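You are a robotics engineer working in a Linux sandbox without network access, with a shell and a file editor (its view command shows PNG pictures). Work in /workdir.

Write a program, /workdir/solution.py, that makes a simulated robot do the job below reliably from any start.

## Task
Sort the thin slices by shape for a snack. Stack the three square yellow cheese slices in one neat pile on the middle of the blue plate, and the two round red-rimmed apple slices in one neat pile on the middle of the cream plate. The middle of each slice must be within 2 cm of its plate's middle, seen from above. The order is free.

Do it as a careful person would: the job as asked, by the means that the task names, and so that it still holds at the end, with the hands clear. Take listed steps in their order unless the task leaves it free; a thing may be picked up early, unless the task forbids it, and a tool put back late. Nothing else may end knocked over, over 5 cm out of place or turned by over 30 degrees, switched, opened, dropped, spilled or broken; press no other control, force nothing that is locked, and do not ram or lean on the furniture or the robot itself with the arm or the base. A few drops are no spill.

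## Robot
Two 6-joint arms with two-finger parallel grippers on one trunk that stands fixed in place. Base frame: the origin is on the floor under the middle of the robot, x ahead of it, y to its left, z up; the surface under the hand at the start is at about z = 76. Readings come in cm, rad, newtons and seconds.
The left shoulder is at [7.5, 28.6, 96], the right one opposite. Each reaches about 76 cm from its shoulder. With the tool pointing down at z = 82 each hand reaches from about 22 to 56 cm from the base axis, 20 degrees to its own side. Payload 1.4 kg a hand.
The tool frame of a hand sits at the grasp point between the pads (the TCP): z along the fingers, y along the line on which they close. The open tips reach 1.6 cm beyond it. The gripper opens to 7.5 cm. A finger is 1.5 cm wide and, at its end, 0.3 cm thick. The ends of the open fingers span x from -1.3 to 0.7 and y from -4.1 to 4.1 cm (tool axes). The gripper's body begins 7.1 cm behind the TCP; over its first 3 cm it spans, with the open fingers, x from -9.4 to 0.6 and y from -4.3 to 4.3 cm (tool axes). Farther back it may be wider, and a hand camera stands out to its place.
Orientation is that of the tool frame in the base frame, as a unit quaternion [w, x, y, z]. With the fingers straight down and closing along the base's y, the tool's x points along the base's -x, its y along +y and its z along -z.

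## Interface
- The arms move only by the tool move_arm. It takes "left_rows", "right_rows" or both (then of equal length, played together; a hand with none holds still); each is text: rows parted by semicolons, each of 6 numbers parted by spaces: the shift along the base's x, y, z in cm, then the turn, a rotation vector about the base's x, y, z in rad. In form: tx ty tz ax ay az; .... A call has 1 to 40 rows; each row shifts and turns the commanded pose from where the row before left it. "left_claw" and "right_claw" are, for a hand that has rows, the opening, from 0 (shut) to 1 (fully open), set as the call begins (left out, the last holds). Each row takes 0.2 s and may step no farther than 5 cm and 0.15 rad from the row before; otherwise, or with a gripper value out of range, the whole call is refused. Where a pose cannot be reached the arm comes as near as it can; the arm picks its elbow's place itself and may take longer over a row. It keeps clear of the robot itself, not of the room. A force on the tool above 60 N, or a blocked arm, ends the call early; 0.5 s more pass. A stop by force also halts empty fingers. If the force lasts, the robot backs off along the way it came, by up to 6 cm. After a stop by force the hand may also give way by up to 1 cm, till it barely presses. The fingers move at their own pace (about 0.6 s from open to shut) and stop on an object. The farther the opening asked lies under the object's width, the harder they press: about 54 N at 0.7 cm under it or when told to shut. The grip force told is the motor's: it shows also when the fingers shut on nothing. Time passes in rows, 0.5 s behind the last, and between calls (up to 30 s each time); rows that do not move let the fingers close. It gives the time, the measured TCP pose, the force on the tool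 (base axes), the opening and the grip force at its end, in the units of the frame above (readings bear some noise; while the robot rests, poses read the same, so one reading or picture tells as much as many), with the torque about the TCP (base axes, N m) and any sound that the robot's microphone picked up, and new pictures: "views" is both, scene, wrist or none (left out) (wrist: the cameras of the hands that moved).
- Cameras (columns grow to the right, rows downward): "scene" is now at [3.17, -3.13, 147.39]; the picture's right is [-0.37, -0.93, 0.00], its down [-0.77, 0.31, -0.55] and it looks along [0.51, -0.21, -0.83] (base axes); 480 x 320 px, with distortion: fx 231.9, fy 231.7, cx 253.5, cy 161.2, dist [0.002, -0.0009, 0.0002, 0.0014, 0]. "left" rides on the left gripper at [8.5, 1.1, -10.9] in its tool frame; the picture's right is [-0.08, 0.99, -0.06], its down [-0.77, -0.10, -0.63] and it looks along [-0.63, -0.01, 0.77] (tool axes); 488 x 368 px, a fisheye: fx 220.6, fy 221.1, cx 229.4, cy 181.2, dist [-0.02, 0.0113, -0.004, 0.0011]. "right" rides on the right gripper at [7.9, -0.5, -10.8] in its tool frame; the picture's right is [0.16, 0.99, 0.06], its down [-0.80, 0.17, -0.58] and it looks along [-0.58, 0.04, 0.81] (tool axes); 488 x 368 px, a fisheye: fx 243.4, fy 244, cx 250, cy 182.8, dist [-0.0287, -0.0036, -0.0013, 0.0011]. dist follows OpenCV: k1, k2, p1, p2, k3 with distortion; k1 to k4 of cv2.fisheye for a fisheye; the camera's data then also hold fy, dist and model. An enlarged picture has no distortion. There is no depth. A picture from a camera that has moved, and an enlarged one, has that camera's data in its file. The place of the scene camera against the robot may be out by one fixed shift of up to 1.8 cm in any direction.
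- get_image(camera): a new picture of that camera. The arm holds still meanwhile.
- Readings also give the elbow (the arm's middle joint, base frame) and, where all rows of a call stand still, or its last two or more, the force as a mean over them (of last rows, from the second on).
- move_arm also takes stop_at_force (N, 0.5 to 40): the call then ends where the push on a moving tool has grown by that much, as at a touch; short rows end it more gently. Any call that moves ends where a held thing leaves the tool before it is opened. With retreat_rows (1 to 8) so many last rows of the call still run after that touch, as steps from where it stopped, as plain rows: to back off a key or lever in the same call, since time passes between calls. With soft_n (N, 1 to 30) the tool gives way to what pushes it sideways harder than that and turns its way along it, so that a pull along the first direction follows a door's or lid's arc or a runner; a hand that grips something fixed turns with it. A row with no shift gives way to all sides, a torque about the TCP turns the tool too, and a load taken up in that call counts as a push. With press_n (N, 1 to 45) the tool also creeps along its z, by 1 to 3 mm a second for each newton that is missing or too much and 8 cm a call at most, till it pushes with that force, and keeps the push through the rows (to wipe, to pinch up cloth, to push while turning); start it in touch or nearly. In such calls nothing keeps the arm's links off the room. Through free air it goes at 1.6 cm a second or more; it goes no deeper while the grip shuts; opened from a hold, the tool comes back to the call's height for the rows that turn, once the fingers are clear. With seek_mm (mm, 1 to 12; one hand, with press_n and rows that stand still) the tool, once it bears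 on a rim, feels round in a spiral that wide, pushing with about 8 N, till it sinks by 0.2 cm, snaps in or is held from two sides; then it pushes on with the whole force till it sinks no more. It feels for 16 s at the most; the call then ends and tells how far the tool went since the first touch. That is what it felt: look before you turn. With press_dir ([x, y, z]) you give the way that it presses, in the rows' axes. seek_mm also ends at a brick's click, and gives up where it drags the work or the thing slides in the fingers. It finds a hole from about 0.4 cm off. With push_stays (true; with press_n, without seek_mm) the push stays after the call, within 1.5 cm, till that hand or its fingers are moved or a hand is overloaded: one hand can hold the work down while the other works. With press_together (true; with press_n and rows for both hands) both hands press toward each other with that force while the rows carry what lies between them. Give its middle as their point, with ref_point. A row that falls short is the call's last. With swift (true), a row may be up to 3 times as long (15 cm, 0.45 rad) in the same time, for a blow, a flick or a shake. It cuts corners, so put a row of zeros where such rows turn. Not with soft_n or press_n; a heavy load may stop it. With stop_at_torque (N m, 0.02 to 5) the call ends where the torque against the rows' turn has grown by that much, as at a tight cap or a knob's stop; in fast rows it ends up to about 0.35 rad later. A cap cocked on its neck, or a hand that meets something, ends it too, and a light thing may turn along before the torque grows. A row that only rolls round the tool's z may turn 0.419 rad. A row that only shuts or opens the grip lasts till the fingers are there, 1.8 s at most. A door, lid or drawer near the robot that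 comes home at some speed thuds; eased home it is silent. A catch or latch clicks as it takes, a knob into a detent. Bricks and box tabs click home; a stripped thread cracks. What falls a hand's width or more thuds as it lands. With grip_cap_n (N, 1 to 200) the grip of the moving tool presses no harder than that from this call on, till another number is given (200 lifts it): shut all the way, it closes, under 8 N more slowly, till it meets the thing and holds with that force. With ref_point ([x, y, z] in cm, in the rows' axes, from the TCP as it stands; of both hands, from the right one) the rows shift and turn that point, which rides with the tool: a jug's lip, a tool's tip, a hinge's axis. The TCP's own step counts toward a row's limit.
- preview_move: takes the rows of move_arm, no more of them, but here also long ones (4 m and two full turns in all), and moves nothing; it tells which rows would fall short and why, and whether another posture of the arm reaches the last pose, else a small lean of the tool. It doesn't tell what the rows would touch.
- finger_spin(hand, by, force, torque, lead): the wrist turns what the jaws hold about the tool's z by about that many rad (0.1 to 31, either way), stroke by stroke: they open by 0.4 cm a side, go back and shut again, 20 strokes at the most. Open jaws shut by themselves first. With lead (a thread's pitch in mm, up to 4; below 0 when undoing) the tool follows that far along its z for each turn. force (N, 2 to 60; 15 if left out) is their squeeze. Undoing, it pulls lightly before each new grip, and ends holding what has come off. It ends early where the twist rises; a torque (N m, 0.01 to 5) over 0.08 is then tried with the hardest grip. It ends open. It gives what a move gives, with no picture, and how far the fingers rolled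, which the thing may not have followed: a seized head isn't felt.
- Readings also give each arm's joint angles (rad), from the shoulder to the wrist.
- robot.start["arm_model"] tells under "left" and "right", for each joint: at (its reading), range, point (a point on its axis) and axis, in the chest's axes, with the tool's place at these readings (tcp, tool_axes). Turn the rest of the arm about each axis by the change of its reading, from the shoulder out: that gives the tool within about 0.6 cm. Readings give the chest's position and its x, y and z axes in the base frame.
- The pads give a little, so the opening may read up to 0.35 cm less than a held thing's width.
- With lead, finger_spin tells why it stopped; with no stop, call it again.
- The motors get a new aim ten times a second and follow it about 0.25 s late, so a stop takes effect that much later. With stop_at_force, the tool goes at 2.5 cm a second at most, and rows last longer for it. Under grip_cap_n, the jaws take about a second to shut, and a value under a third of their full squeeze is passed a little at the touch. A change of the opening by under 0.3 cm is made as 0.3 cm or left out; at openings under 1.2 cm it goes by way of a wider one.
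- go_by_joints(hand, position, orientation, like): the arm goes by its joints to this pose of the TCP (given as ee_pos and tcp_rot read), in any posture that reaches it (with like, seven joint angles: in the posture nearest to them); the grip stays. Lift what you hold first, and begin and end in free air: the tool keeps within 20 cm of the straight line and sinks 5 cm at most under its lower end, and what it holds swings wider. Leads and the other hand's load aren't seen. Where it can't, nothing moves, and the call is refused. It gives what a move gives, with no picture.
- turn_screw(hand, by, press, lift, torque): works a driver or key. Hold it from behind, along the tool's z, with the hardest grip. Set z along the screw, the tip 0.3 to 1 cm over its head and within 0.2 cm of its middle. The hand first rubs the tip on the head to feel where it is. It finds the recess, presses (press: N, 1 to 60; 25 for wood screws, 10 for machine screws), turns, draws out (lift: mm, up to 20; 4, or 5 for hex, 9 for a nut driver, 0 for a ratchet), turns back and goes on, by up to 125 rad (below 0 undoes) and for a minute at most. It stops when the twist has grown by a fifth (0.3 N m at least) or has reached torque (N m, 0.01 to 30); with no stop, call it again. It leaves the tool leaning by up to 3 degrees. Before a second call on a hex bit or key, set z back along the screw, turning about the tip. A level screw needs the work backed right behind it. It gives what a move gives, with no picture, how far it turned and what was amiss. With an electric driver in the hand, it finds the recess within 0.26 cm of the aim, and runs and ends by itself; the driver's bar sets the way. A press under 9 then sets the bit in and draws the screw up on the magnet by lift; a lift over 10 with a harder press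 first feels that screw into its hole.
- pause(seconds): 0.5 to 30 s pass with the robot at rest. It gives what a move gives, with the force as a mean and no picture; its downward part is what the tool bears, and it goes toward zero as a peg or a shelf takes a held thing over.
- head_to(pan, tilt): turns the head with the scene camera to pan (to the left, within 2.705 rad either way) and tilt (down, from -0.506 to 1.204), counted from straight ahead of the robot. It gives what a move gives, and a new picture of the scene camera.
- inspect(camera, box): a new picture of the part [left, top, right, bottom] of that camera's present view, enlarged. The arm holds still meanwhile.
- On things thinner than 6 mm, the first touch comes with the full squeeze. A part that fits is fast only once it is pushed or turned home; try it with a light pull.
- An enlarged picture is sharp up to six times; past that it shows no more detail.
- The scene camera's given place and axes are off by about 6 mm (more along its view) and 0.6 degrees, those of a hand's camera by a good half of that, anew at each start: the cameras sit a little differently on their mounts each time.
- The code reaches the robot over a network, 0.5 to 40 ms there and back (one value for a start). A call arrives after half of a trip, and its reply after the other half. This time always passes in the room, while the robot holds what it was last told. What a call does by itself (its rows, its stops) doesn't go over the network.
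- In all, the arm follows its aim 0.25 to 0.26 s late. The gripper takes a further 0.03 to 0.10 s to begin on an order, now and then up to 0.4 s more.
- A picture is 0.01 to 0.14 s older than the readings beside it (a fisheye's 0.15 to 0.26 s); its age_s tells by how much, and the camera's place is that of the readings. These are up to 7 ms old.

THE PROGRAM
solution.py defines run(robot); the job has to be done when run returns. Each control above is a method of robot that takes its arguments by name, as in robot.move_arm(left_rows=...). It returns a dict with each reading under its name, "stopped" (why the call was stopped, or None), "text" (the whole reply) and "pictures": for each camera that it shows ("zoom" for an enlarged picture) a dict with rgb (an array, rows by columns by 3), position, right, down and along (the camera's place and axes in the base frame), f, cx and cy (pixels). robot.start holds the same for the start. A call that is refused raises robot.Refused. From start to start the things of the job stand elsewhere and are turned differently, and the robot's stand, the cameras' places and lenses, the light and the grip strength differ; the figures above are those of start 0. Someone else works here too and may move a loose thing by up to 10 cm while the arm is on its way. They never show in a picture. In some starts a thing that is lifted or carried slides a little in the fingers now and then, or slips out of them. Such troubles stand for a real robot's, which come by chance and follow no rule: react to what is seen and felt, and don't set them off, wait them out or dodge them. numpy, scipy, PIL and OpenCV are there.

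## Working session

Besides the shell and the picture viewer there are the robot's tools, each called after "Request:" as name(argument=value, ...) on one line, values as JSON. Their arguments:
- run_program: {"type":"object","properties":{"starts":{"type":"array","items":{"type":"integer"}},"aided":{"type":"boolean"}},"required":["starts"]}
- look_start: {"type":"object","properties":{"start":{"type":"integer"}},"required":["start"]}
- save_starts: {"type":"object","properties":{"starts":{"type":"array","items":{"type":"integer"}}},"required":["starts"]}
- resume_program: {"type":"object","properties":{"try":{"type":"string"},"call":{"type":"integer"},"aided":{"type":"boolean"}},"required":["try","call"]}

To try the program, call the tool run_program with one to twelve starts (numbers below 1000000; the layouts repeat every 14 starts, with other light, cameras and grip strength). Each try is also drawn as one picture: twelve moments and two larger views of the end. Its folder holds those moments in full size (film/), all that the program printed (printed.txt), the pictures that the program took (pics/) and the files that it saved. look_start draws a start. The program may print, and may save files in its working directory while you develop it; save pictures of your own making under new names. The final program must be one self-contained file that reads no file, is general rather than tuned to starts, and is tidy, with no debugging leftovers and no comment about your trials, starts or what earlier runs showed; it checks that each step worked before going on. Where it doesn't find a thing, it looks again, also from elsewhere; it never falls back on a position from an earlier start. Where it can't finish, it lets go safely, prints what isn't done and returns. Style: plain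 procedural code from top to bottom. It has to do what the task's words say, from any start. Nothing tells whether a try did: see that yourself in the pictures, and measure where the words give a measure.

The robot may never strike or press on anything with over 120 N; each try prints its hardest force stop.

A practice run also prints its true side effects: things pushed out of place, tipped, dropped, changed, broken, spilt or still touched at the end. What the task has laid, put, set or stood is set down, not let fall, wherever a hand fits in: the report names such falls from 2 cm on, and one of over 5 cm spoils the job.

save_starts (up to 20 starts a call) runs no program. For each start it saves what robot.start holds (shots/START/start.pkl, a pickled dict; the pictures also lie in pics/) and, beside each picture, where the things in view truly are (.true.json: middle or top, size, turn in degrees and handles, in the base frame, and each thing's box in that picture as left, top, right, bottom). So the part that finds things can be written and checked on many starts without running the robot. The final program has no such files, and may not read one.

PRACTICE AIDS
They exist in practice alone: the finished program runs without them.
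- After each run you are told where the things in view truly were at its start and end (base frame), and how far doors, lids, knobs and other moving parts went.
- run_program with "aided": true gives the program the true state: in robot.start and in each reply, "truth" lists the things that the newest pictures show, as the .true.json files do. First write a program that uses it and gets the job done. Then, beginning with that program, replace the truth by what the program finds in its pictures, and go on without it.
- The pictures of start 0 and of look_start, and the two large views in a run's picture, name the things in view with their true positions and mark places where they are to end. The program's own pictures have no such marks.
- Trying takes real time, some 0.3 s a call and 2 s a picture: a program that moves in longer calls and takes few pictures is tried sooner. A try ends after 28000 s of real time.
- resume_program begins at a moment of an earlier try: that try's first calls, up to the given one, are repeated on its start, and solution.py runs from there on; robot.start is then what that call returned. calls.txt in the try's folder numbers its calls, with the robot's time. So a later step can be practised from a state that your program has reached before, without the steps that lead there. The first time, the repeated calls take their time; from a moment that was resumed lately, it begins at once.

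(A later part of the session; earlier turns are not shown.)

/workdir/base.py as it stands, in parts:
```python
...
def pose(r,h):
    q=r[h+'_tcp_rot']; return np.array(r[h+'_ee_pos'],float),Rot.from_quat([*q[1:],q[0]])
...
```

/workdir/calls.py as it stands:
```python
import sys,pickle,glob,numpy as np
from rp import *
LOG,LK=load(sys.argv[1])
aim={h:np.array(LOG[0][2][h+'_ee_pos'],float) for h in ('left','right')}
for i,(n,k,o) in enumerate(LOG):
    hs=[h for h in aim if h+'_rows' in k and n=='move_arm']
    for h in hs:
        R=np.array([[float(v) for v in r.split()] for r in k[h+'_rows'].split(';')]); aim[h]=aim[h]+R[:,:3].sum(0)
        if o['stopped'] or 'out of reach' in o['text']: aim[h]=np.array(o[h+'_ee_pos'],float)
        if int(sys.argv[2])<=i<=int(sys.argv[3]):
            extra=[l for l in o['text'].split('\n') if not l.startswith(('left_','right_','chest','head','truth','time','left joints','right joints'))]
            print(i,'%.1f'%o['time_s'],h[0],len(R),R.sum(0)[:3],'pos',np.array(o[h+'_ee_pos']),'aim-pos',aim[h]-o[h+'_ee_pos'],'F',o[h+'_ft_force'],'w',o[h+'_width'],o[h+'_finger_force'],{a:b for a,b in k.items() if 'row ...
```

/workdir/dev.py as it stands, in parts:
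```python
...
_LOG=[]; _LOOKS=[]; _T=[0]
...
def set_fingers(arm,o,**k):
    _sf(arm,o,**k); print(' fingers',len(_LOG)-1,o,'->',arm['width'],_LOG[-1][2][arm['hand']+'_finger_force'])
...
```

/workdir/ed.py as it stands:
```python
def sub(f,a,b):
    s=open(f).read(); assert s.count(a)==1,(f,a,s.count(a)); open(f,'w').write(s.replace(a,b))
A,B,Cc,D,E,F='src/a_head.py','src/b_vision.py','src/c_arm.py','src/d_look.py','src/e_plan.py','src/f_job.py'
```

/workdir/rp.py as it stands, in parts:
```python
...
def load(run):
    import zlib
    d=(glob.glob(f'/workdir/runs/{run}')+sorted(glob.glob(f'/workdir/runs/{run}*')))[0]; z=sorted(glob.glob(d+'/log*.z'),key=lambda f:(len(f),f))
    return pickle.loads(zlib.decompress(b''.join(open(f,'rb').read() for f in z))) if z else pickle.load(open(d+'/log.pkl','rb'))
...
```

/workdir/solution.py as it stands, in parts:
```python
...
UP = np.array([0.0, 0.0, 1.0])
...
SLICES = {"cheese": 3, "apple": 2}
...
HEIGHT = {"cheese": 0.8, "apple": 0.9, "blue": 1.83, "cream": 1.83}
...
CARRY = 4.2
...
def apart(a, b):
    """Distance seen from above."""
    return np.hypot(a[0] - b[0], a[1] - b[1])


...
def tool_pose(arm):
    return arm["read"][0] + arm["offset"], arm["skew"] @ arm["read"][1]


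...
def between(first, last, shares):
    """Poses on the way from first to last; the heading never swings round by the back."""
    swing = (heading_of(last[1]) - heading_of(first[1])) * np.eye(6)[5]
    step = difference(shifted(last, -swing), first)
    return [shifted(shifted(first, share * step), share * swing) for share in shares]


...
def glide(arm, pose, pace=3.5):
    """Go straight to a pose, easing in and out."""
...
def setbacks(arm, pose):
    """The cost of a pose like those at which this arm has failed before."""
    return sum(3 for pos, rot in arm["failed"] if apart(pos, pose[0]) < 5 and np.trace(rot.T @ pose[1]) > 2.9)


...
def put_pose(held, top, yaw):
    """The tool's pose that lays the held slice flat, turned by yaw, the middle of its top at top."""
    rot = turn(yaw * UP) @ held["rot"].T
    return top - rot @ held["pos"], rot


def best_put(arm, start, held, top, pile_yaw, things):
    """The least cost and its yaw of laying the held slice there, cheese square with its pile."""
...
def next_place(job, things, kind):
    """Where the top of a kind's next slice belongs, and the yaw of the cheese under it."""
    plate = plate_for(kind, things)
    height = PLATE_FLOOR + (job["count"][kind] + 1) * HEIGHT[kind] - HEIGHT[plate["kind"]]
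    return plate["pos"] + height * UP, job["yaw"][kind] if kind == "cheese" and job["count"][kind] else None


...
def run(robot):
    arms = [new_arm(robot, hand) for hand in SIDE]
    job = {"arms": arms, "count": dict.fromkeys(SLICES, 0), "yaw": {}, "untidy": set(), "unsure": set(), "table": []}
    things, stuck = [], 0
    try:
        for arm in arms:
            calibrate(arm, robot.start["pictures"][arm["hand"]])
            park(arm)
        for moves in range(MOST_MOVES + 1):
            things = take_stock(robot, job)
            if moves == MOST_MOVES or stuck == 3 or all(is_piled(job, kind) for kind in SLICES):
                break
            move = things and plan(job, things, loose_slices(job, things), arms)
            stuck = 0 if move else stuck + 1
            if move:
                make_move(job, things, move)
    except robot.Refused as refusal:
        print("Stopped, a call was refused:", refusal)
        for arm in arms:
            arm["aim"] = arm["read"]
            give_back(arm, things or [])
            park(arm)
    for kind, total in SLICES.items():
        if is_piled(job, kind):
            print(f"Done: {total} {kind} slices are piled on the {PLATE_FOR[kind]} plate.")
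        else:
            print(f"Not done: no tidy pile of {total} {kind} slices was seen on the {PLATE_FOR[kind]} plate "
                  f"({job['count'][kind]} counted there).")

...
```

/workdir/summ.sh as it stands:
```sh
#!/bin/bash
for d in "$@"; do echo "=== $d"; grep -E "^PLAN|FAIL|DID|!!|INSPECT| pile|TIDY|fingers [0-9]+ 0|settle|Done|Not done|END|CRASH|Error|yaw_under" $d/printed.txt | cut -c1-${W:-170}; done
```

```bash
cd /workdir && python3 calls.py 018_start6 84 104;  grep -nE -A1 "look (8[0-9]|9[0-9]|10[0-4]) " runs/018_start6/printed.txt | cut -c1-330; python3 - <<'E'
from rp import *
LOG,LK=load('018_start6')
for i in range(88,101):
    print(i,[(t['name'][:6],t['centre'],t['foot_top_z'],t['tilt']) for t in LOG[i][2].get('truth',[]) if t['centre'][0]>42 and t['centre'][1]>0])
E
```

```text
84 135.5 l 6 [ 0.43 -0.25  1.69] pos [30.67 15.19 79.39] aim-pos [ 0.34 -0.18  0.49] F [0.0, 0.4, -2.9] w 5.18 3.6  
85 136.5 l 2 [ 0.02 -0.01  0.37] pos [30.61 15.19 79.81] aim-pos [ 0.43 -0.19  0.44] F [0.7, 0.6, -2.8] w 5.18 4.2  
86 138.0 l 5 [-0.26  0.19  2.59] pos [30.47 15.37 82.42] aim-pos [ 0.31 -0.18  0.43] F [2.1, -0.9, -4.5] w 5.18 4.8  
87 141.5 l 15 [17.79 -5.37 -0.12] pos [48.4   9.7  83.07] aim-pos [ 0.17  0.11 -0.34] F [-7.2, 3.2, -0.9] w 5.18 4.2  
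88 142.2 l 1 [0. 0. 0.] pos [48.49  9.72 83.03] aim-pos [ 0.08  0.09 -0.3 ] F [-6.7, 2.5, -0.8] w 5.18 4.2 {'views': 'wrist'} 
89 143.8 l 2 [-0.18 -0.12  0.33] pos [48.31  9.75 82.67] aim-pos [ 0.08 -0.06  0.39] F [5.4, -2.6, -1.0] w 5.18 4.5  
90 145.9 l 8 [-0.27  0.03 -2.71] pos [48.28  9.62 81.06] aim-pos [-0.16  0.1  -0.71] F [0.1, 0.9, 2.3] w 5.18 4.3  
91 147.0 l 3 [-0.06  0.03 -0.62] pos [48.19  9.65 80.4 ] aim-pos [-0.14  0.09 -0.67] F [-3.1, -0.1, 0.4] w 5.18 3.9  
92 147.7 l 1 [0. 0. 0.] pos [48.19  9.65 80.41] aim-pos [-0.14  0.09 -0.68] F [-1.5, 0.9, 0.4] w 5.18 4.1 {'views': 'wrist'} 
93 149.7 l 4 [ 0.01 -0.01 -1.1 ] pos [48.29  9.62 79.34] aim-pos [-0.22  0.12 -0.71] F [0.1, -0.4, 1.8] w 5.18 3.8  
94 150.8 l 3 [ 0.24 -0.14  0.6 ] pos [48.25  9.54 79.13] aim-pos [0.06 0.06 0.1 ] F [9.5, -4.1, -0.1] w 5.18 4.0  
95 152.6 l 1 [0. 0. 0.] pos [48.24  9.48 79.14] aim-pos [0.07 0.12 0.09] F [-0.1, -0.5, 0.3] w 7.45 0.1 {'left_claw': 1.0} 
96 153.3 l 1 [0. 0. 0.] pos [48.24  9.48 79.14] aim-pos [0.07 0.12 0.09] F [0.0, -0.9, 0.9] w 7.45 0.0  
97 154.8 l 5 [ 0.23 -0.11  1.43] pos [48.12  9.54 79.71] aim-pos [ 0.41 -0.05  0.95] F [3.4, -0.4, -2.5] w 7.45 0.0  
98 155.9 l 3 [ 0.14 -0.06  0.7 ] pos [48.3   9.49 80.41] aim-pos [ 0.37 -0.06  0.94] F [0.9, -0.2, -1.6] w 7.45 0.1  
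99 157.9 l 7 [-0.38  0.07  4.08] pos [48.04  9.63 84.6 ] aim-pos [ 0.26 -0.13  0.84] F [2.7, -1.6, -2.1] w 7.45 0.0  
100 158.6 l 1 [0. 0. 0.] pos [48.02  9.6  84.58] aim-pos [ 0.28 -0.1   0.86] F [0.7, 0.4, -1.3] w 7.45 0.1 {'views': 'wrist'} 
101 160.3 l 3 [0.   0.   0.74] pos [48.08  9.56 85.33] aim-pos [ 0.22 -0.06  0.85] F [0.9, 0.4, -1.7] w 7.45 0.1  
102 161.2 l 2 [-0.21  0.11 -0.55] pos [47.96  9.6  85.46] aim-pos [0.13 0.01 0.17] F [-3.1, 0.5, -1.4] w 7.45 0.1  
103 166.8 l 25 [-23.03  35.4   13.2 ] pos [24.99 44.96 98.69] aim-pos [0.07 0.05 0.14] F [-0.6, -2.1, -1.7] w 7.45 0.1  
39: look 80 129s l tip [30.33 15.08  0.07] hd 2 pt 10 off -76.66 skew [-1.36 -1.65] w 7.49 0.0N 
40-       ch(30.9,14.9,0.80 y3 t0 s1.00 v1.0 r15) cr(51.2,-14.9,1.83 y0 t0 s0.84 v0.6 r44)
--
42: look 83 133s l tip [30.34 15.17  0.04] hd 2 pt 10 off -76.65 skew [-1.47 -1.71] w 5.18 4.1N ('held', array([0.04, 0.  , 1.04]), array([-0.46, -0.07]))
43-       cr(51.2,-15.2,1.83 y0 t0 s0.84 v0.8 r45)
44: look 88 142s l tip [48.11  9.74  4.39] hd -1 pt 10 off -76.87 skew [-0.67 -1.2 ] w 5.18 4.2N ('held', array([0.04, 0.  , 1.04]), array([-0.33, -0.69]))
45-       ap(49.7,-12.3,2.00 y0 t0 s1.00 v1.0 r32) bl(48.4,9.7,1.78 y0 t0 s0.92 v0.9 r17) cr(49.9,-13.7,1.83 y0 t0 s0.96 v0.6 r30)
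46: look 92 148s l tip [47.8   9.65  1.98] hd -1 pt 10 off -76.67 skew [-0.53 -0.96] w 5.18 4.1N ('held', array([0.04, 0.  , 1.04]), array([ 0.14, -0.02]))
47-       bl(48.4,9.6,1.82 y0 t0 s0.95 v0.8 r15) ap(49.5,-12.2,2.00 y0 t0 s1.00 v1.0 r29) cr(50.0,-13.6,1.83 y0 t0 s1.00 v0.6 r30)
--
49: look 100 159s l tip [47.62  9.59  6.07] hd -1 pt 9 off -76.75 skew [-1.   -1.04] w 7.45 0.1N 
50-       ch(48.3,10.3,1.43 y179 t0 s1.00 v1.0 r19) bl(48.4,10.3,1.92 y0 t0 s0.96 v0.9 r19) ap(49.9,-13.0,2.00 y0 t0 s1.00 v1.0 r31) cr(50.2,-13.9,1.83 y0 t0 s1.00 v0.7 r32)
88 [('raclet', [48.5, 9.4, 81.8], [81.4, 82.2], 0), ('side p', [48.3, 9.3, 78.0], [76.9, 79.1], 0)]
89 [('raclet', [48.3, 9.5, 81.4], [81.0, 81.8], 0), ('side p', [48.3, 9.3, 78.0], [76.9, 79.1], 0)]
90 [('raclet', [48.3, 9.3, 79.8], [79.4, 80.3], 1), ('side p', [48.3, 9.3, 78.0], [76.9, 79.1], 0)]
91 [('raclet', [48.2, 9.4, 79.2], [78.7, 79.6], 1), ('side p', [48.3, 9.3, 78.0], [76.9, 79.1], 0)]
92 [('raclet', [48.2, 9.4, 79.2], [78.7, 79.6], 1), ('side p', [48.3, 9.3, 78.0], [76.9, 79.1], 0)]
93 [('raclet', [48.3, 9.3, 78.1], [77.7, 78.6], 1), ('side p', [48.3, 9.3, 78.0], [76.9, 79.1], 0)]
94 [('raclet', [48.3, 9.3, 77.9], [77.4, 78.3], 1), ('side p', [48.3, 9.3, 78.0], [76.9, 79.1], 0)]
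95 [('raclet', [48.3, 10.0, 77.8], [77.4, 78.2], 0), ('side p', [48.3, 10.0, 78.0], [76.9, 79.1], 0)]
96 [('raclet', [48.3, 10.0, 77.8], [77.4, 78.2], 0), ('side p', [48.3, 10.0, 78.0], [76.9, 79.1], 0)]
97 [('raclet', [48.3, 10.0, 77.8], [77.4, 78.2], 0), ('side p', [48.3, 10.0, 78.0], [76.9, 79.1], 0)]
98 [('raclet', [48.3, 10.0, 77.8], [77.4, 78.2], 0), ('side p', [48.3, 10.0, 78.0], [76.9, 79.1], 0)]
99 [('raclet', [48.3, 10.0, 77.8], [77.4, 78.2], 0), ('side p', [48.3, 10.0, 78.0], [76.9, 79.1], 0)]
100 [('raclet', [48.3, 10.0, 77.8], [77.4, 78.2], 0), ('side p', [48.3, 10.0, 78.0], [76.9, 79.1], 0)]
```

```bash
cd /workdir && python3 - <<'E'
from ed import *
sub(E,'''    """The cost of a pose like those at which this arm has failed before."""
    return sum(3 for pos, rot in arm["failed"] if apart(pos, pose[0]) < 5 and np.trace(rot.T @ pose[1]) > 2.9)
''','''    """The cost of a pose like those at which this arm has failed before; once may have been chance."""
    return 0.3 * sum(apart(pos, pose[0]) < 5 and np.trace(rot.T @ pose[1]) > 2.9 for pos, rot in arm["failed"]) ** 3
''')
sub(F,'''    job = {"arms": arms, "count": dict.fromkeys(SLICES, 0), "yaw": {}, "untidy": set(), "unsure": set(), "table": []}
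''','''    job = {"arms": arms, "count": dict.fromkeys(SLICES, 0), "yaw": {}, "untidy": set(), "unsure": set(),
           "table": []}
''')
E
cat > drop.py <<'E'

_carry=carry; _NC=[0]; _RNG=[None]
def carry(job,arm,things,spot):
    if _RNG[0] is None: _RNG[0]=np.random.default_rng(int(arm['robot'].start['pictures']['scene']['rgb'].sum()))
    if spot is None:
        _NC[0]+=1
        if _NC[0] in (2,5,7):
            kind=arm['held']['kind']; top,py=next_place(job,things,kind)
            cost,yaw=best_put(arm,tool_pose(arm),arm['held'],top,py,things)
            over=put_pose(arm['held'],top*[1,1,0]+(CARRY+HEIGHT[kind])*UP,yaw)
            d=_RNG[0].uniform(2,10.5); L=apart(over[0],tool_pose(arm)[0])
            if cost<np.inf:
                glide(arm,between(tool_pose(arm),over,[max(0,1-d/L)])[0],2.5)
                set_fingers(arm,1.0); set_fingers(arm,0.0); print('DID DROP',kind,'at %.1f'%d,[(t['name'][:6],t['centre'],t['tilt']) for t in _LOG[-1][2].get('truth',[])])
                return things,None
    return _carry(job,arm,things,spot)
E
cat src/*.py dev.py drop.py > solution.py; python3 -c "import solution"; df -h /workdir | tail -1
```

```text
/dev/vda        252G  2.2G   79G   3% /
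```

Request:
run_program(starts=[14,15,16,17], aided=true)

```text
start 14: the program ran to its end; ended at 371 s after 239 calls; force stops 0; side effects: none; picture: runs/019_start14/film.png
truly, at the start (base frame, cm): raclette cheese slice middle [34.4, 11.4, 76.4], turned 109.0 degrees; side plate middle [49.6, 6.2, 77.1], turned -176.0 degrees; raclette cheese slice middle [33.8, -5.4, 76.4], turned 169.0 degrees; raclette cheese slice middle [34.3, -24.7, 76.4], turned 157.0 degrees; apple slice middle [25.6, -3.1, 76.4], turned -177.0 degrees; side plate middle [50.5, -18.6, 77.1], turned 178.0 degrees; apple slice middle [34.0, -16.2, 76.4], turned 165.0 degrees
truly, at the end (base frame, cm): raclette cheese slice middle [43.7, 8.1, 77.9], turned 147.0 degrees; side plate middle [49.6, 6.2, 77.1], turned -176.0 degrees; raclette cheese slice middle [49.8, 6.3, 76.9], turned 164.0 degrees; raclette cheese slice middle [34.3, -24.7, 76.4], turned 157.0 degrees; apple slice middle [50.5, -18.8, 77.8], turned 161.0 degrees; side plate middle [50.5, -18.6, 77.1], turned 178.0 degrees; apple slice middle [50.6, -18.8, 76.9], turned 166.0 degrees

start 15: the program ran to its end; ended at 195 s after 124 calls; force stops 0; side effects: none; picture: runs/019_start15/film.png
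truly, at the start (base frame, cm): raclette cheese slice middle [31.2, 24.8, 75.6], turned 97.0 degrees; side plate middle [47.0, 13.0, 76.3], turned -93.0 degrees; raclette cheese slice middle [23.9, 4.4, 75.6], turned -7.0 degrees; raclette cheese slice middle [33.0, -22.1, 75.6], turned 63.0 degrees; apple slice middle [24.1, 17.1, 75.7], turned -180.0 degrees; side plate middle [50.6, -9.9, 76.3], turned -164.0 degrees; apple slice middle [29.3, -4.3, 75.7], turned 151.0 degrees
truly, at the end (base frame, cm): raclette cheese slice middle [38.4, 19.6, 77.2], turned 90.0 degrees; side plate middle [47.0, 13.0, 76.3], turned -93.0 degrees; raclette cheese slice middle [23.9, 4.4, 75.6], turned -7.0 degrees; raclette cheese slice middle [33.0, -22.1, 75.6], turned 63.0 degrees; apple slice middle [50.8, -10.0, 77.1], turned 135.0 degrees; side plate middle [50.6, -9.9, 76.3], turned -164.0 degrees; apple slice middle [50.8, -9.9, 76.2], turned 136.0 degrees

start 16: the program ran to its end; ended at 897 s after 576 calls; force stops 0; side effects: none; picture: runs/019_start16/film.png
truly, at the start (base frame, cm): raclette cheese slice middle [31.8, 19.9, 76.0], turned 163.0 degrees; side plate middle [50.9, 5.3, 76.7], turned 165.0 degrees; raclette cheese slice middle [24.9, 0.9, 76.0], turned -108.0 degrees; raclette cheese slice middle [32.6, -25.7, 76.0], turned 46.0 degrees; apple slice middle [33.4, 7.1, 76.0], turned -167.0 degrees; side plate middle [50.3, -16.2, 76.7], turned 91.0 degrees; apple slice middle [30.8, -14.5, 76.0], turned 130.0 degrees
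truly, at the end (base frame, cm): raclette cheese slice middle [57.7, 6.2, 77.3], turned 152.0 degrees; side plate middle [57.9, 6.2, 76.7], turned 165.0 degrees; raclette cheese slice middle [58.0, 6.2, 76.5], turned -28.0 degrees; raclette cheese slice middle [57.8, 6.3, 78.1], turned 62.0 degrees; apple slice middle [50.1, -16.2, 77.4], turned -149.0 degrees; side plate middle [50.3, -16.2, 76.7], turned 91.0 degrees; apple slice middle [50.1, -16.1, 76.5], turned 130.0 degrees

start 17: the program ran to its end; ended at 1941 s after 1043 calls; force stops 0; side effects: none; picture: runs/019_start17/film.png
truly, at the start (base frame, cm): raclette cheese slice middle [36.1, 21.7, 76.1], turned -123.0 degrees; side plate middle [50.8, 14.9, 76.8], turned -162.0 degrees; raclette cheese slice middle [33.8, 2.5, 76.1], turned 176.0 degrees; raclette cheese slice middle [36.5, -18.2, 76.1], turned -168.0 degrees; apple slice middle [36.0, 9.7, 76.1], turned -14.0 degrees; side plate middle [50.1, -9.0, 76.8], turned -174.0 degrees; apple slice middle [31.2, -6.4, 76.1], turned -7.0 degrees
truly, at the end (base frame, cm): raclette cheese slice middle [50.9, 14.9, 76.6], turned -120.0 degrees; side plate middle [50.8, 14.9, 76.8], turned -162.0 degrees; raclette cheese slice middle [50.8, 15.0, 77.4], turned -120.0 degrees; raclette cheese slice middle [51.1, 14.8, 78.2], turned -120.0 degrees; apple slice middle [50.0, -9.4, 77.5], turned 31.0 degrees; side plate middle [50.1, -9.0, 76.8], turned -174.0 degrees; apple slice middle [50.3, -9.1, 76.6], turned -21.0 degrees
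```

```bash
cd /workdir; W=260 ./summ.sh runs/019_start14 runs/019_start15; tail -n 40 runs/019_start14/printed.txt | cut -c1-330; tail -n 22 runs/019_start15/printed.txt | cut -c1-330
```

```text
=== runs/019_start14
PLAN 1.7s ('right', 'ap(33.8,-16.0,0.90 y0 t0 s1.00 v1.0 r77)', 'cost 0.9 hd 45 pitch 5 puthd 45', None)
PLAN 0.2s ('right', 'ap(33.7,-15.4,0.89 y0 t0 s1.00 v1.0 r22)', 'cost 0.8 hd 30 pitch 5 puthd 30', None)
 fingers 18 0.0 -> 6.05 2.2
 TIDY True apple [ 0.07 -0.17  1.41] yaw 0
PLAN 1.4s ('right', 'ap(25.3,-3.1,0.90 y0 t0 s1.00 v1.0 r73)', 'cost 1.1 hd 60 pitch 5 puthd 45', None)
PLAN 0.5s ('right', 'ap(24.8,-2.0,0.86 y0 t0 s1.00 v1.0 r21)', 'cost 1.3 hd 75 pitch 5 puthd 45', None)
 fingers 67 0.0 -> 6.05 2.7
 fingers 76 0.0 -> 0.0 0.0
DID DROP apple at 10.1 [('raclet', [34.4, 11.4, 76.4], 0), ('side p', [49.6, 6.2, 77.1], 0), ('raclet', [33.8, -5.4, 76.4], 0), ('raclet', [34.3, -24.7, 76.4], 0), ('apple ', [41.2, -12.9, 77.8], 27), ('side p', [50.5, -18.6, 77.1], 0), ('apple ', [50.6, -18.8
FAIL put 76
INSPECT apple
 TIDY True apple [ 0.1  -0.22  1.37] yaw 0
 pile apple {'cheese': 0, 'apple': 1} set() set() [array([ 0.1 , -0.22,  1.37]), array([-8.98,  5.57,  0.96])]
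PLAN 1.4s ('left', 'ap(41.6,-13.0,0.90 y0 t0 s0.81 v1.0 r75)', 'cost -18.1 hd -30 pitch 30 puthd -60', array([ 30. , -14. ,   0.9]))
PLAN 0.0s None
FAIL approach 99
INSPECT apple
 TIDY True apple [ 0.1  -0.2   1.36] yaw 0
 pile apple {'cheese': 0, 'apple': 1} set() set() [array([ 0.1 , -0.2 ,  1.36])]
PLAN 1.3s ('right', 'ap(33.2,-15.4,0.90 y0 t0 s1.00 v1.0 r77)', 'cost 0.9 hd 31 pitch 5 puthd 30', None)
PLAN 0.6s ('right', 'ap(33.3,-14.9,0.88 y0 t0 s1.00 v1.0 r21)', 'cost 0.9 hd 31 pitch 5 puthd 30', None)
 fingers 131 0.0 -> 6.05 6.6
 TIDY True apple [-0.03 -0.15  2.27] yaw 0
PLAN 1.0s ('left', 'ch(33.5,-5.3,0.80 y169 t0 s1.00 v1.0 r75)', 'cost 1.2 hd -11 pitch 15 puthd -15', None)
PLAN 0.2s ('left', 'ch(33.5,-6.2,0.59 y168 t0 s1.00 v1.0 r21)', 'cost 1.2 hd -12 pitch 15 puthd -15', None)
 fingers 171 0.0 -> 5.15 3.3
 TIDY True cheese [-0.02  0.17  1.32] yaw 165
PLAN 0.6s ('left', 'ch(34.0,11.5,0.80 y109 t0 s1.00 v1.0 r76)', 'cost 1.2 hd -71 pitch 10 puthd -15', None)
PLAN 0.3s ('left', 'ch(34.4,10.4,0.79 y108 t0 s1.00 v1.0 r22)', 'cost 2.7 hd 18 pitch 10 puthd -15', None)
PLAN 0.3s ('left', 'ch(34.2,10.9,0.77 y108 t0 s1.00 v1.0 r20)', 'cost 1.3 hd -72 pitch 15 puthd -15', None)
PLAN 0.3s ('left', 'ch(34.4,10.8,0.72 y108 t0 s0.98 v1.0 r20)', 'cost 1.3 hd -72 pitch 15 puthd -15', None)
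 fingers 214 0.0 -> 5.15 4.9
 fingers 223 0.0 -> 0.07 0.1
DID DROP cheese at 6.1 [('raclet', [43.7, 8.1, 77.9], 17), ('side p', [49.6, 6.2, 77.1], 0), ('raclet', [49.8, 6.3, 76.9], 0), ('raclet', [34.3, -24.7, 76.4], 0), ('apple ', [50.5, -18.8, 77.8], 0), ('side p', [50.5, -18.6, 77.1], 0), ('apple ', [50.6, -18.8, 
FAIL put 223
PLAN 0.2s None
PLAN 0.2s None
PLAN 0.2s None
Not done: no tidy pile of 3 cheese slices was seen on the blue plate (1 counted there).
Done: 2 apple slices are piled on the cream plate.
END calls 240 time 371.3
=== runs/019_start15
PLAN 2.4s ('right', 'ap(29.4,-5.0,0.90 y0 t0 s1.00 v1.0 r74)', 'cost 1.1 hd 60 pitch 10 puthd 45', None)
PLAN 0.6s ('right', 'ap(29.5,-5.2,0.90 y0 t0 s1.00 v1.0 r21)', 'cost 1.2 hd 60 pitch 15 puthd 45', None)
 fingers 21 0.0 -> 5.98 6.4
 TIDY True apple [0.18 0.05 1.23] yaw 180
PLAN 1.6s ('left', 'ch(31.5,23.8,0.80 y97 t0 s1.00 v1.0 r79)', 'cost 1.2 hd 7 pitch 0 puthd 15', None)
PLAN 0.3s ('left', 'ch(31.4,24.2,0.93 y95 t0 s1.00 v1.0 r23)', 'cost 1.2 hd 5 pitch 0 puthd -0', None)
 fingers 60 0.0 -> 5.74 7.7
 fingers 68 0.0 -> 0.0 0.1
DID DROP cheese at 9.7 [('raclet', [38.4, 19.6, 77.2], 24), ('side p', [47.0, 13.0, 76.3], 0), ('raclet', [23.9, 4.4, 75.6], 0), ('raclet', [33.0, -22.1, 75.6], 0), ('apple ', [24.1, 17.1, 75.7], 0), ('side p', [50.6, -9.9, 76.3], 0), ('apple ', [50.8, -9.9, 7
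FAIL put 68
PLAN 0.9s ('right', 'ap(24.4,16.3,0.90 y0 t0 s1.00 v1.0 r74)', 'cost 1.8 hd 91 pitch 20 puthd 45', None)
PLAN 0.5s ('right', 'ap(24.6,16.1,0.91 y0 t0 s1.00 v1.0 r19)', 'cost 1.7 hd 90 pitch 20 puthd 45', None)
 fingers 93 0.0 -> 5.98 6.9
   settle 101 5 True [-0.12 -0.05 -0.07 -0.18 -0.   -0.09] [1.3, 0.7, -1.4, 0.6, 0.4]
 TIDY True apple [0.21 0.04 2.12] yaw 135
PLAN 0.2s None
PLAN 0.2s None
PLAN 0.2s None
Not done: no tidy pile of 3 cheese slices was seen on the blue plate (0 counted there).
Done: 2 apple slices are piled on the cream plate.
END calls 125 time 194.6
 look 181 284s l tip [49.17  5.83  1.97] hd -16 pt 15 off -76.25 skew [1.15 2.18] w 5.15 3.1N ('held', array([0.22, 0.  , 1.05]), array([1.28, 0.79]))
       ap(50.4,-19.7,2.00 y0 t0 s1.00 v1.0 r33) bl(49.6,5.8,1.88 y0 t0 s1.00 v0.8 r15) cr(50.2,-18.8,1.83 y0 t0 s1.00 v0.7 r33)
 fingers 185 1.0 -> 7.45 0.2
 look 189 294s l tip [48.97  6.08  5.99] hd -16 pt 14 off -76.35 skew [1.31 2.24] w 7.45 0.0N 
       ch(49.5,5.8,1.37 y165 t0 s1.00 v1.0 r19) ap(50.3,-19.7,2.00 y0 t0 s1.00 v1.0 r35) bl(49.5,5.6,1.89 y0 t0 s0.95 v0.9 r18) cr(50.1,-19.0,1.83 y0 t0 s1.00 v0.9 r34)
 TIDY True cheese [-0.02  0.17  1.32] yaw 165
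SURVEY 194 ch(48.7,6.5,2.00 y165 t0 s1.00 v1.0 r83) ap(50.3,-18.5,2.00 y0 t0 s1.00 v1.0 r86) ch(34.0,11.5,0.80 y109 t0 s1.00 v1.0 r76) bl(49.2,6.4,1.83 y0 t0 s1.00 v1.0 r82) cr(50.1,-18.3,1.83 y0 t0 s1.00 v1.0 r84) ch(34.1,-24.4,0.80 y158 t0 s0.91 v1.0 r79)
PLAN 0.6s ('left', 'ch(34.0,11.5,0.80 y109 t0 s1.00 v1.0 r76)', 'cost 1.2 hd -71 pitch 10 puthd -15', None)
 look 197 311s l tip [33.8  12.17  7.89] hd -70 pt 11 off -76.05 skew [0.37 1.21] w 7.45 0.0N 
       ch(34.4,10.4,0.79 y108 t0 s1.00 v1.0 r22) ch(49.1,5.9,2.00 y164 t0 s1.00 v0.6 r29)
PLAN 0.3s ('left', 'ch(34.4,10.4,0.79 y108 t0 s1.00 v1.0 r22)', 'cost 2.7 hd 18 pitch 10 puthd -15', None)
 look 200 317s l tip [33.91 10.2   7.29] hd 17 pt 10 off -76.29 skew [0.95 1.39] w 7.45 0.0N 
       ch(34.2,10.9,0.77 y108 t0 s1.00 v1.0 r20) bl(49.6,5.6,1.83 y0 t0 s0.95 v0.8 r30)
PLAN 0.3s ('left', 'ch(34.2,10.9,0.77 y108 t0 s1.00 v1.0 r20)', 'cost 1.3 hd -72 pitch 15 puthd -15', None)
 look 203 322s l tip [34.17 11.18  7.15] hd -72 pt 14 off -76.22 skew [1.34 1.64] w 7.45 0.1N 
       ch(34.4,10.8,0.72 y108 t0 s0.98 v1.0 r20) ch(48.8,6.4,2.00 y165 t0 s0.95 v0.9 r28) bl(49.6,5.5,1.83 y0 t0 s1.00 v0.8 r29) ch(34.5,-24.6,0.80 y64 t0 s0.93 v0.7 r49)
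PLAN 0.3s ('left', 'ch(34.4,10.8,0.72 y108 t0 s0.98 v1.0 r20)', 'cost 1.3 hd -72 pitch 15 puthd -15', None)
 look 208 328s l tip [34.16 11.27  1.74] hd -72 pt 15 off -76.12 skew [1.2  1.64] w 7.45 0.1N 
       ch(34.4,10.7,0.72 y108 t0 s0.98 v1.0 r16) ch(48.5,6.7,2.00 y166 t0 s1.00 v0.5 r27) bl(49.0,5.6,2.07 y0 t0 s0.76 v0.7 r26)
 look 212 333s l tip [34.29 11.07  0.21] hd -72 pt 15 off -76.06 skew [1.14 1.53] w 7.45 0.1N 
       ch(34.4,10.6,0.78 y108 t0 s1.00 v1.0 r15)
 fingers 214 0.0 -> 5.15 4.9
 look 215 337s l tip [34.22 11.1   0.09] hd -72 pt 15 off -76.06 skew [1.14 1.53] w 5.15 5.1N ('held', array([0.06, 0.  , 1.24]), array([-0.39,  0.19]))
       ch(48.3,6.5,2.00 y165 t0 s1.00 v0.6 r24)
 fingers 221 1.0 -> 7.5 0.1
 fingers 223 0.0 -> 0.07 0.1
DID DROP cheese at 6.1 [('raclet', [43.7, 8.1, 77.9], 17), ('side p', [49.6, 6.2, 77.1], 0), ('raclet', [49.8, 6.3, 76.9], 0), ('raclet', [34.3, -24.7, 76.4], 0), ('apple ', [50.5, -18.8, 77.8], 0), ('side p', [50.5, -18.6, 77.1], 0), ('apple ', [50.6, -18.8, 76.9], 0)]
FAIL put 223
 fingers 225 1.0 -> 7.5 0.1
SURVEY 233 ap(50.3,-18.5,2.00 y0 t0 s1.00 v1.0 r86) ch(48.8,6.4,2.00 y164 t0 s1.00 v1.0 r83) cr(50.1,-18.3,1.83 y0 t0 s1.00 v1.0 r84) bl(49.2,6.4,1.83 y0 t0 s0.96 v1.0 r82) ch(34.1,-24.4,0.80 y158 t0 s0.88 v1.0 r79) ch(43.4,8.3,2.00 y139 t0 s0.80 v1.0 r86)
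PLAN 0.2s None
SURVEY 235 ap(50.3,-18.5,2.00 y0 t0 s1.00 v1.0 r86) ch(48.8,6.4,2.00 y164 t0 s1.00 v1.0 r83) cr(50.1,-18.3,1.83 y0 t0 s1.00 v1.0 r84) ch(34.1,-24.4,0.80 y158 t0 s0.92 v1.0 r79) bl(49.2,6.4,1.83 y0 t0 s0.96 v1.0 r82) ch(43.3,8.5,2.00 y148 t0 s0.77 v1.0 r86)
PLAN 0.2s None
SURVEY 237 ap(50.3,-18.5,2.00 y0 t0 s1.00 v1.0 r86) ch(48.8,6.4,2.00 y164 t0 s1.00 v1.0 r83) cr(50.1,-18.3,1.83 y0 t0 s1.00 v1.0 r84) bl(49.2,6.4,1.83 y0 t0 s0.95 v1.0 r82) ch(34.1,-24.4,0.80 y158 t0 s0.88 v1.0 r79) ch(43.3,8.5,2.00 y148 t0 s0.73 v1.0 r86)
PLAN 0.2s None
SURVEY 239 ch(48.8,6.4,2.00 y164 t0 s1.00 v1.0 r83) ap(50.3,-18.5,2.00 y0 t0 s1.00 v1.0 r86) cr(50.1,-18.3,1.83 y0 t0 s1.00 v1.0 r84) ch(34.1,-24.4,0.80 y158 t0 s0.91 v1.0 r79) bl(49.2,6.4,1.83 y0 t0 s0.95 v1.0 r82) ch(43.5,8.2,2.00 y59 t0 s0.75 v1.0 r86)
Not done: no tidy pile of 3 cheese slices was seen on the blue plate (1 counted there).
Done: 2 apple slices are piled on the cream plate.
END calls 240 time 371.3
                                                                                                                                                                                                                                                                                                                                          
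 look 94 150s r tip [24.52 15.8   0.04] hd 90 pt 20 off -75.42 skew [ 1.99 -1.72] w 5.98 6.3N ('held', array([0.24, 0.  , 1.1 ]), array([-1.33,  0.54]))
       ch(37.8,17.3,2.78 y15 t14 s0.96 v0.8 r19)
 look 99 162s r tip [ 50.41 -10.7    5.34] hd 46 pt 20 off -74.94 skew [ 0.5  -2.41] w 5.98 6.2N ('held', array([0.24, 0.  , 1.1 ]), array([-1.77,  2.72]))
       ap(50.4,-10.9,2.00 y0 t0 s1.00 v0.6 r17) cr(50.8,-10.4,1.70 y0 t0 s1.00 v0.6 r17) bl(47.4,12.5,1.83 y0 t0 s0.96 v0.6 r33)
   settle 101 5 True [-0.12 -0.05 -0.07 -0.18 -0.   -0.09] [1.3, 0.7, -1.4, 0.6, 0.4]
 look 106 170s r tip [ 50.76 -10.57   2.86] hd 45 pt 21 off -74.89 skew [ 0.72 -2.7 ] w 5.98 6.4N ('held', array([0.24, 0.  , 1.1 ]), array([-2.02,  1.14]))
       cr(50.7,-10.3,1.77 y0 t0 s1.00 v0.8 r15) bl(47.3,13.1,1.83 y0 t0 s0.92 v0.6 r32)
 fingers 109 1.0 -> 7.49 0.0
 look 113 179s r tip [ 50.56 -10.56   6.2 ] hd 45 pt 20 off -74.94 skew [ 0.74 -2.8 ] w 7.49 0.0N 
       ap(50.9,-10.2,2.08 y0 t0 s1.00 v1.0 r17) cr(50.7,-10.2,1.78 y0 t0 s1.00 v0.8 r17) bl(47.2,13.1,1.83 y0 t0 s0.99 v0.6 r34) ch(38.2,19.1,2.00 y91 t0 s0.73 v1.0 r38)
 TIDY True apple [0.21 0.04 2.12] yaw 135
SURVEY 118 ap(50.8,-10.8,2.00 y0 t0 s1.00 v1.0 r84) ch(24.0,3.7,0.80 y173 t0 s1.00 v1.0 r72) ch(38.6,18.8,2.00 y8 t0 s1.00 v1.0 r79) cr(50.5,-10.7,1.83 y0 t0 s1.00 v1.0 r83) ch(33.0,-22.6,0.80 y63 t0 s1.00 v1.0 r78) bl(47.1,12.1,1.83 y0 t0 s0.91 v1.0 r82)
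PLAN 0.2s None
SURVEY 120 ap(50.8,-10.8,2.00 y0 t0 s1.00 v1.0 r84) ch(24.0,3.7,0.80 y173 t0 s1.00 v1.0 r72) ch(38.6,18.8,2.00 y8 t0 s1.00 v1.0 r79) cr(50.5,-10.7,1.83 y0 t0 s1.00 v1.0 r83) ch(33.0,-22.6,0.80 y63 t0 s1.00 v1.0 r78) bl(47.1,12.1,1.83 y0 t0 s0.91 v1.0 r82)
PLAN 0.2s None
SURVEY 122 ap(50.8,-10.8,2.00 y0 t0 s1.00 v1.0 r84) ch(24.0,3.7,0.80 y173 t0 s1.00 v1.0 r72) ch(38.6,18.8,2.00 y8 t0 s1.00 v1.0 r79) cr(50.5,-10.7,1.83 y0 t0 s1.00 v1.0 r83) ch(33.0,-22.6,0.80 y63 t0 s1.00 v1.0 r78) bl(47.1,12.1,1.83 y0 t0 s0.91 v1.0 r82)
PLAN 0.2s None
SURVEY 124 ap(50.8,-10.8,2.00 y0 t0 s1.00 v1.0 r84) ch(24.0,3.7,0.80 y173 t0 s1.00 v1.0 r72) ch(38.6,18.8,2.00 y8 t0 s1.00 v1.0 r79) cr(50.5,-10.7,1.83 y0 t0 s1.00 v1.0 r83) ch(33.0,-22.6,0.80 y63 t0 s1.00 v1.0 r78) bl(47.1,12.1,1.83 y0 t0 s0.91 v1.0 r82)
Not done: no tidy pile of 3 cheese slices was seen on the blue plate (0 counted there).
Done: 2 apple slices are piled on the cream plate.
END calls 125 time 194.6
                                                                                                                                                                                                                                                                                                                                          
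```

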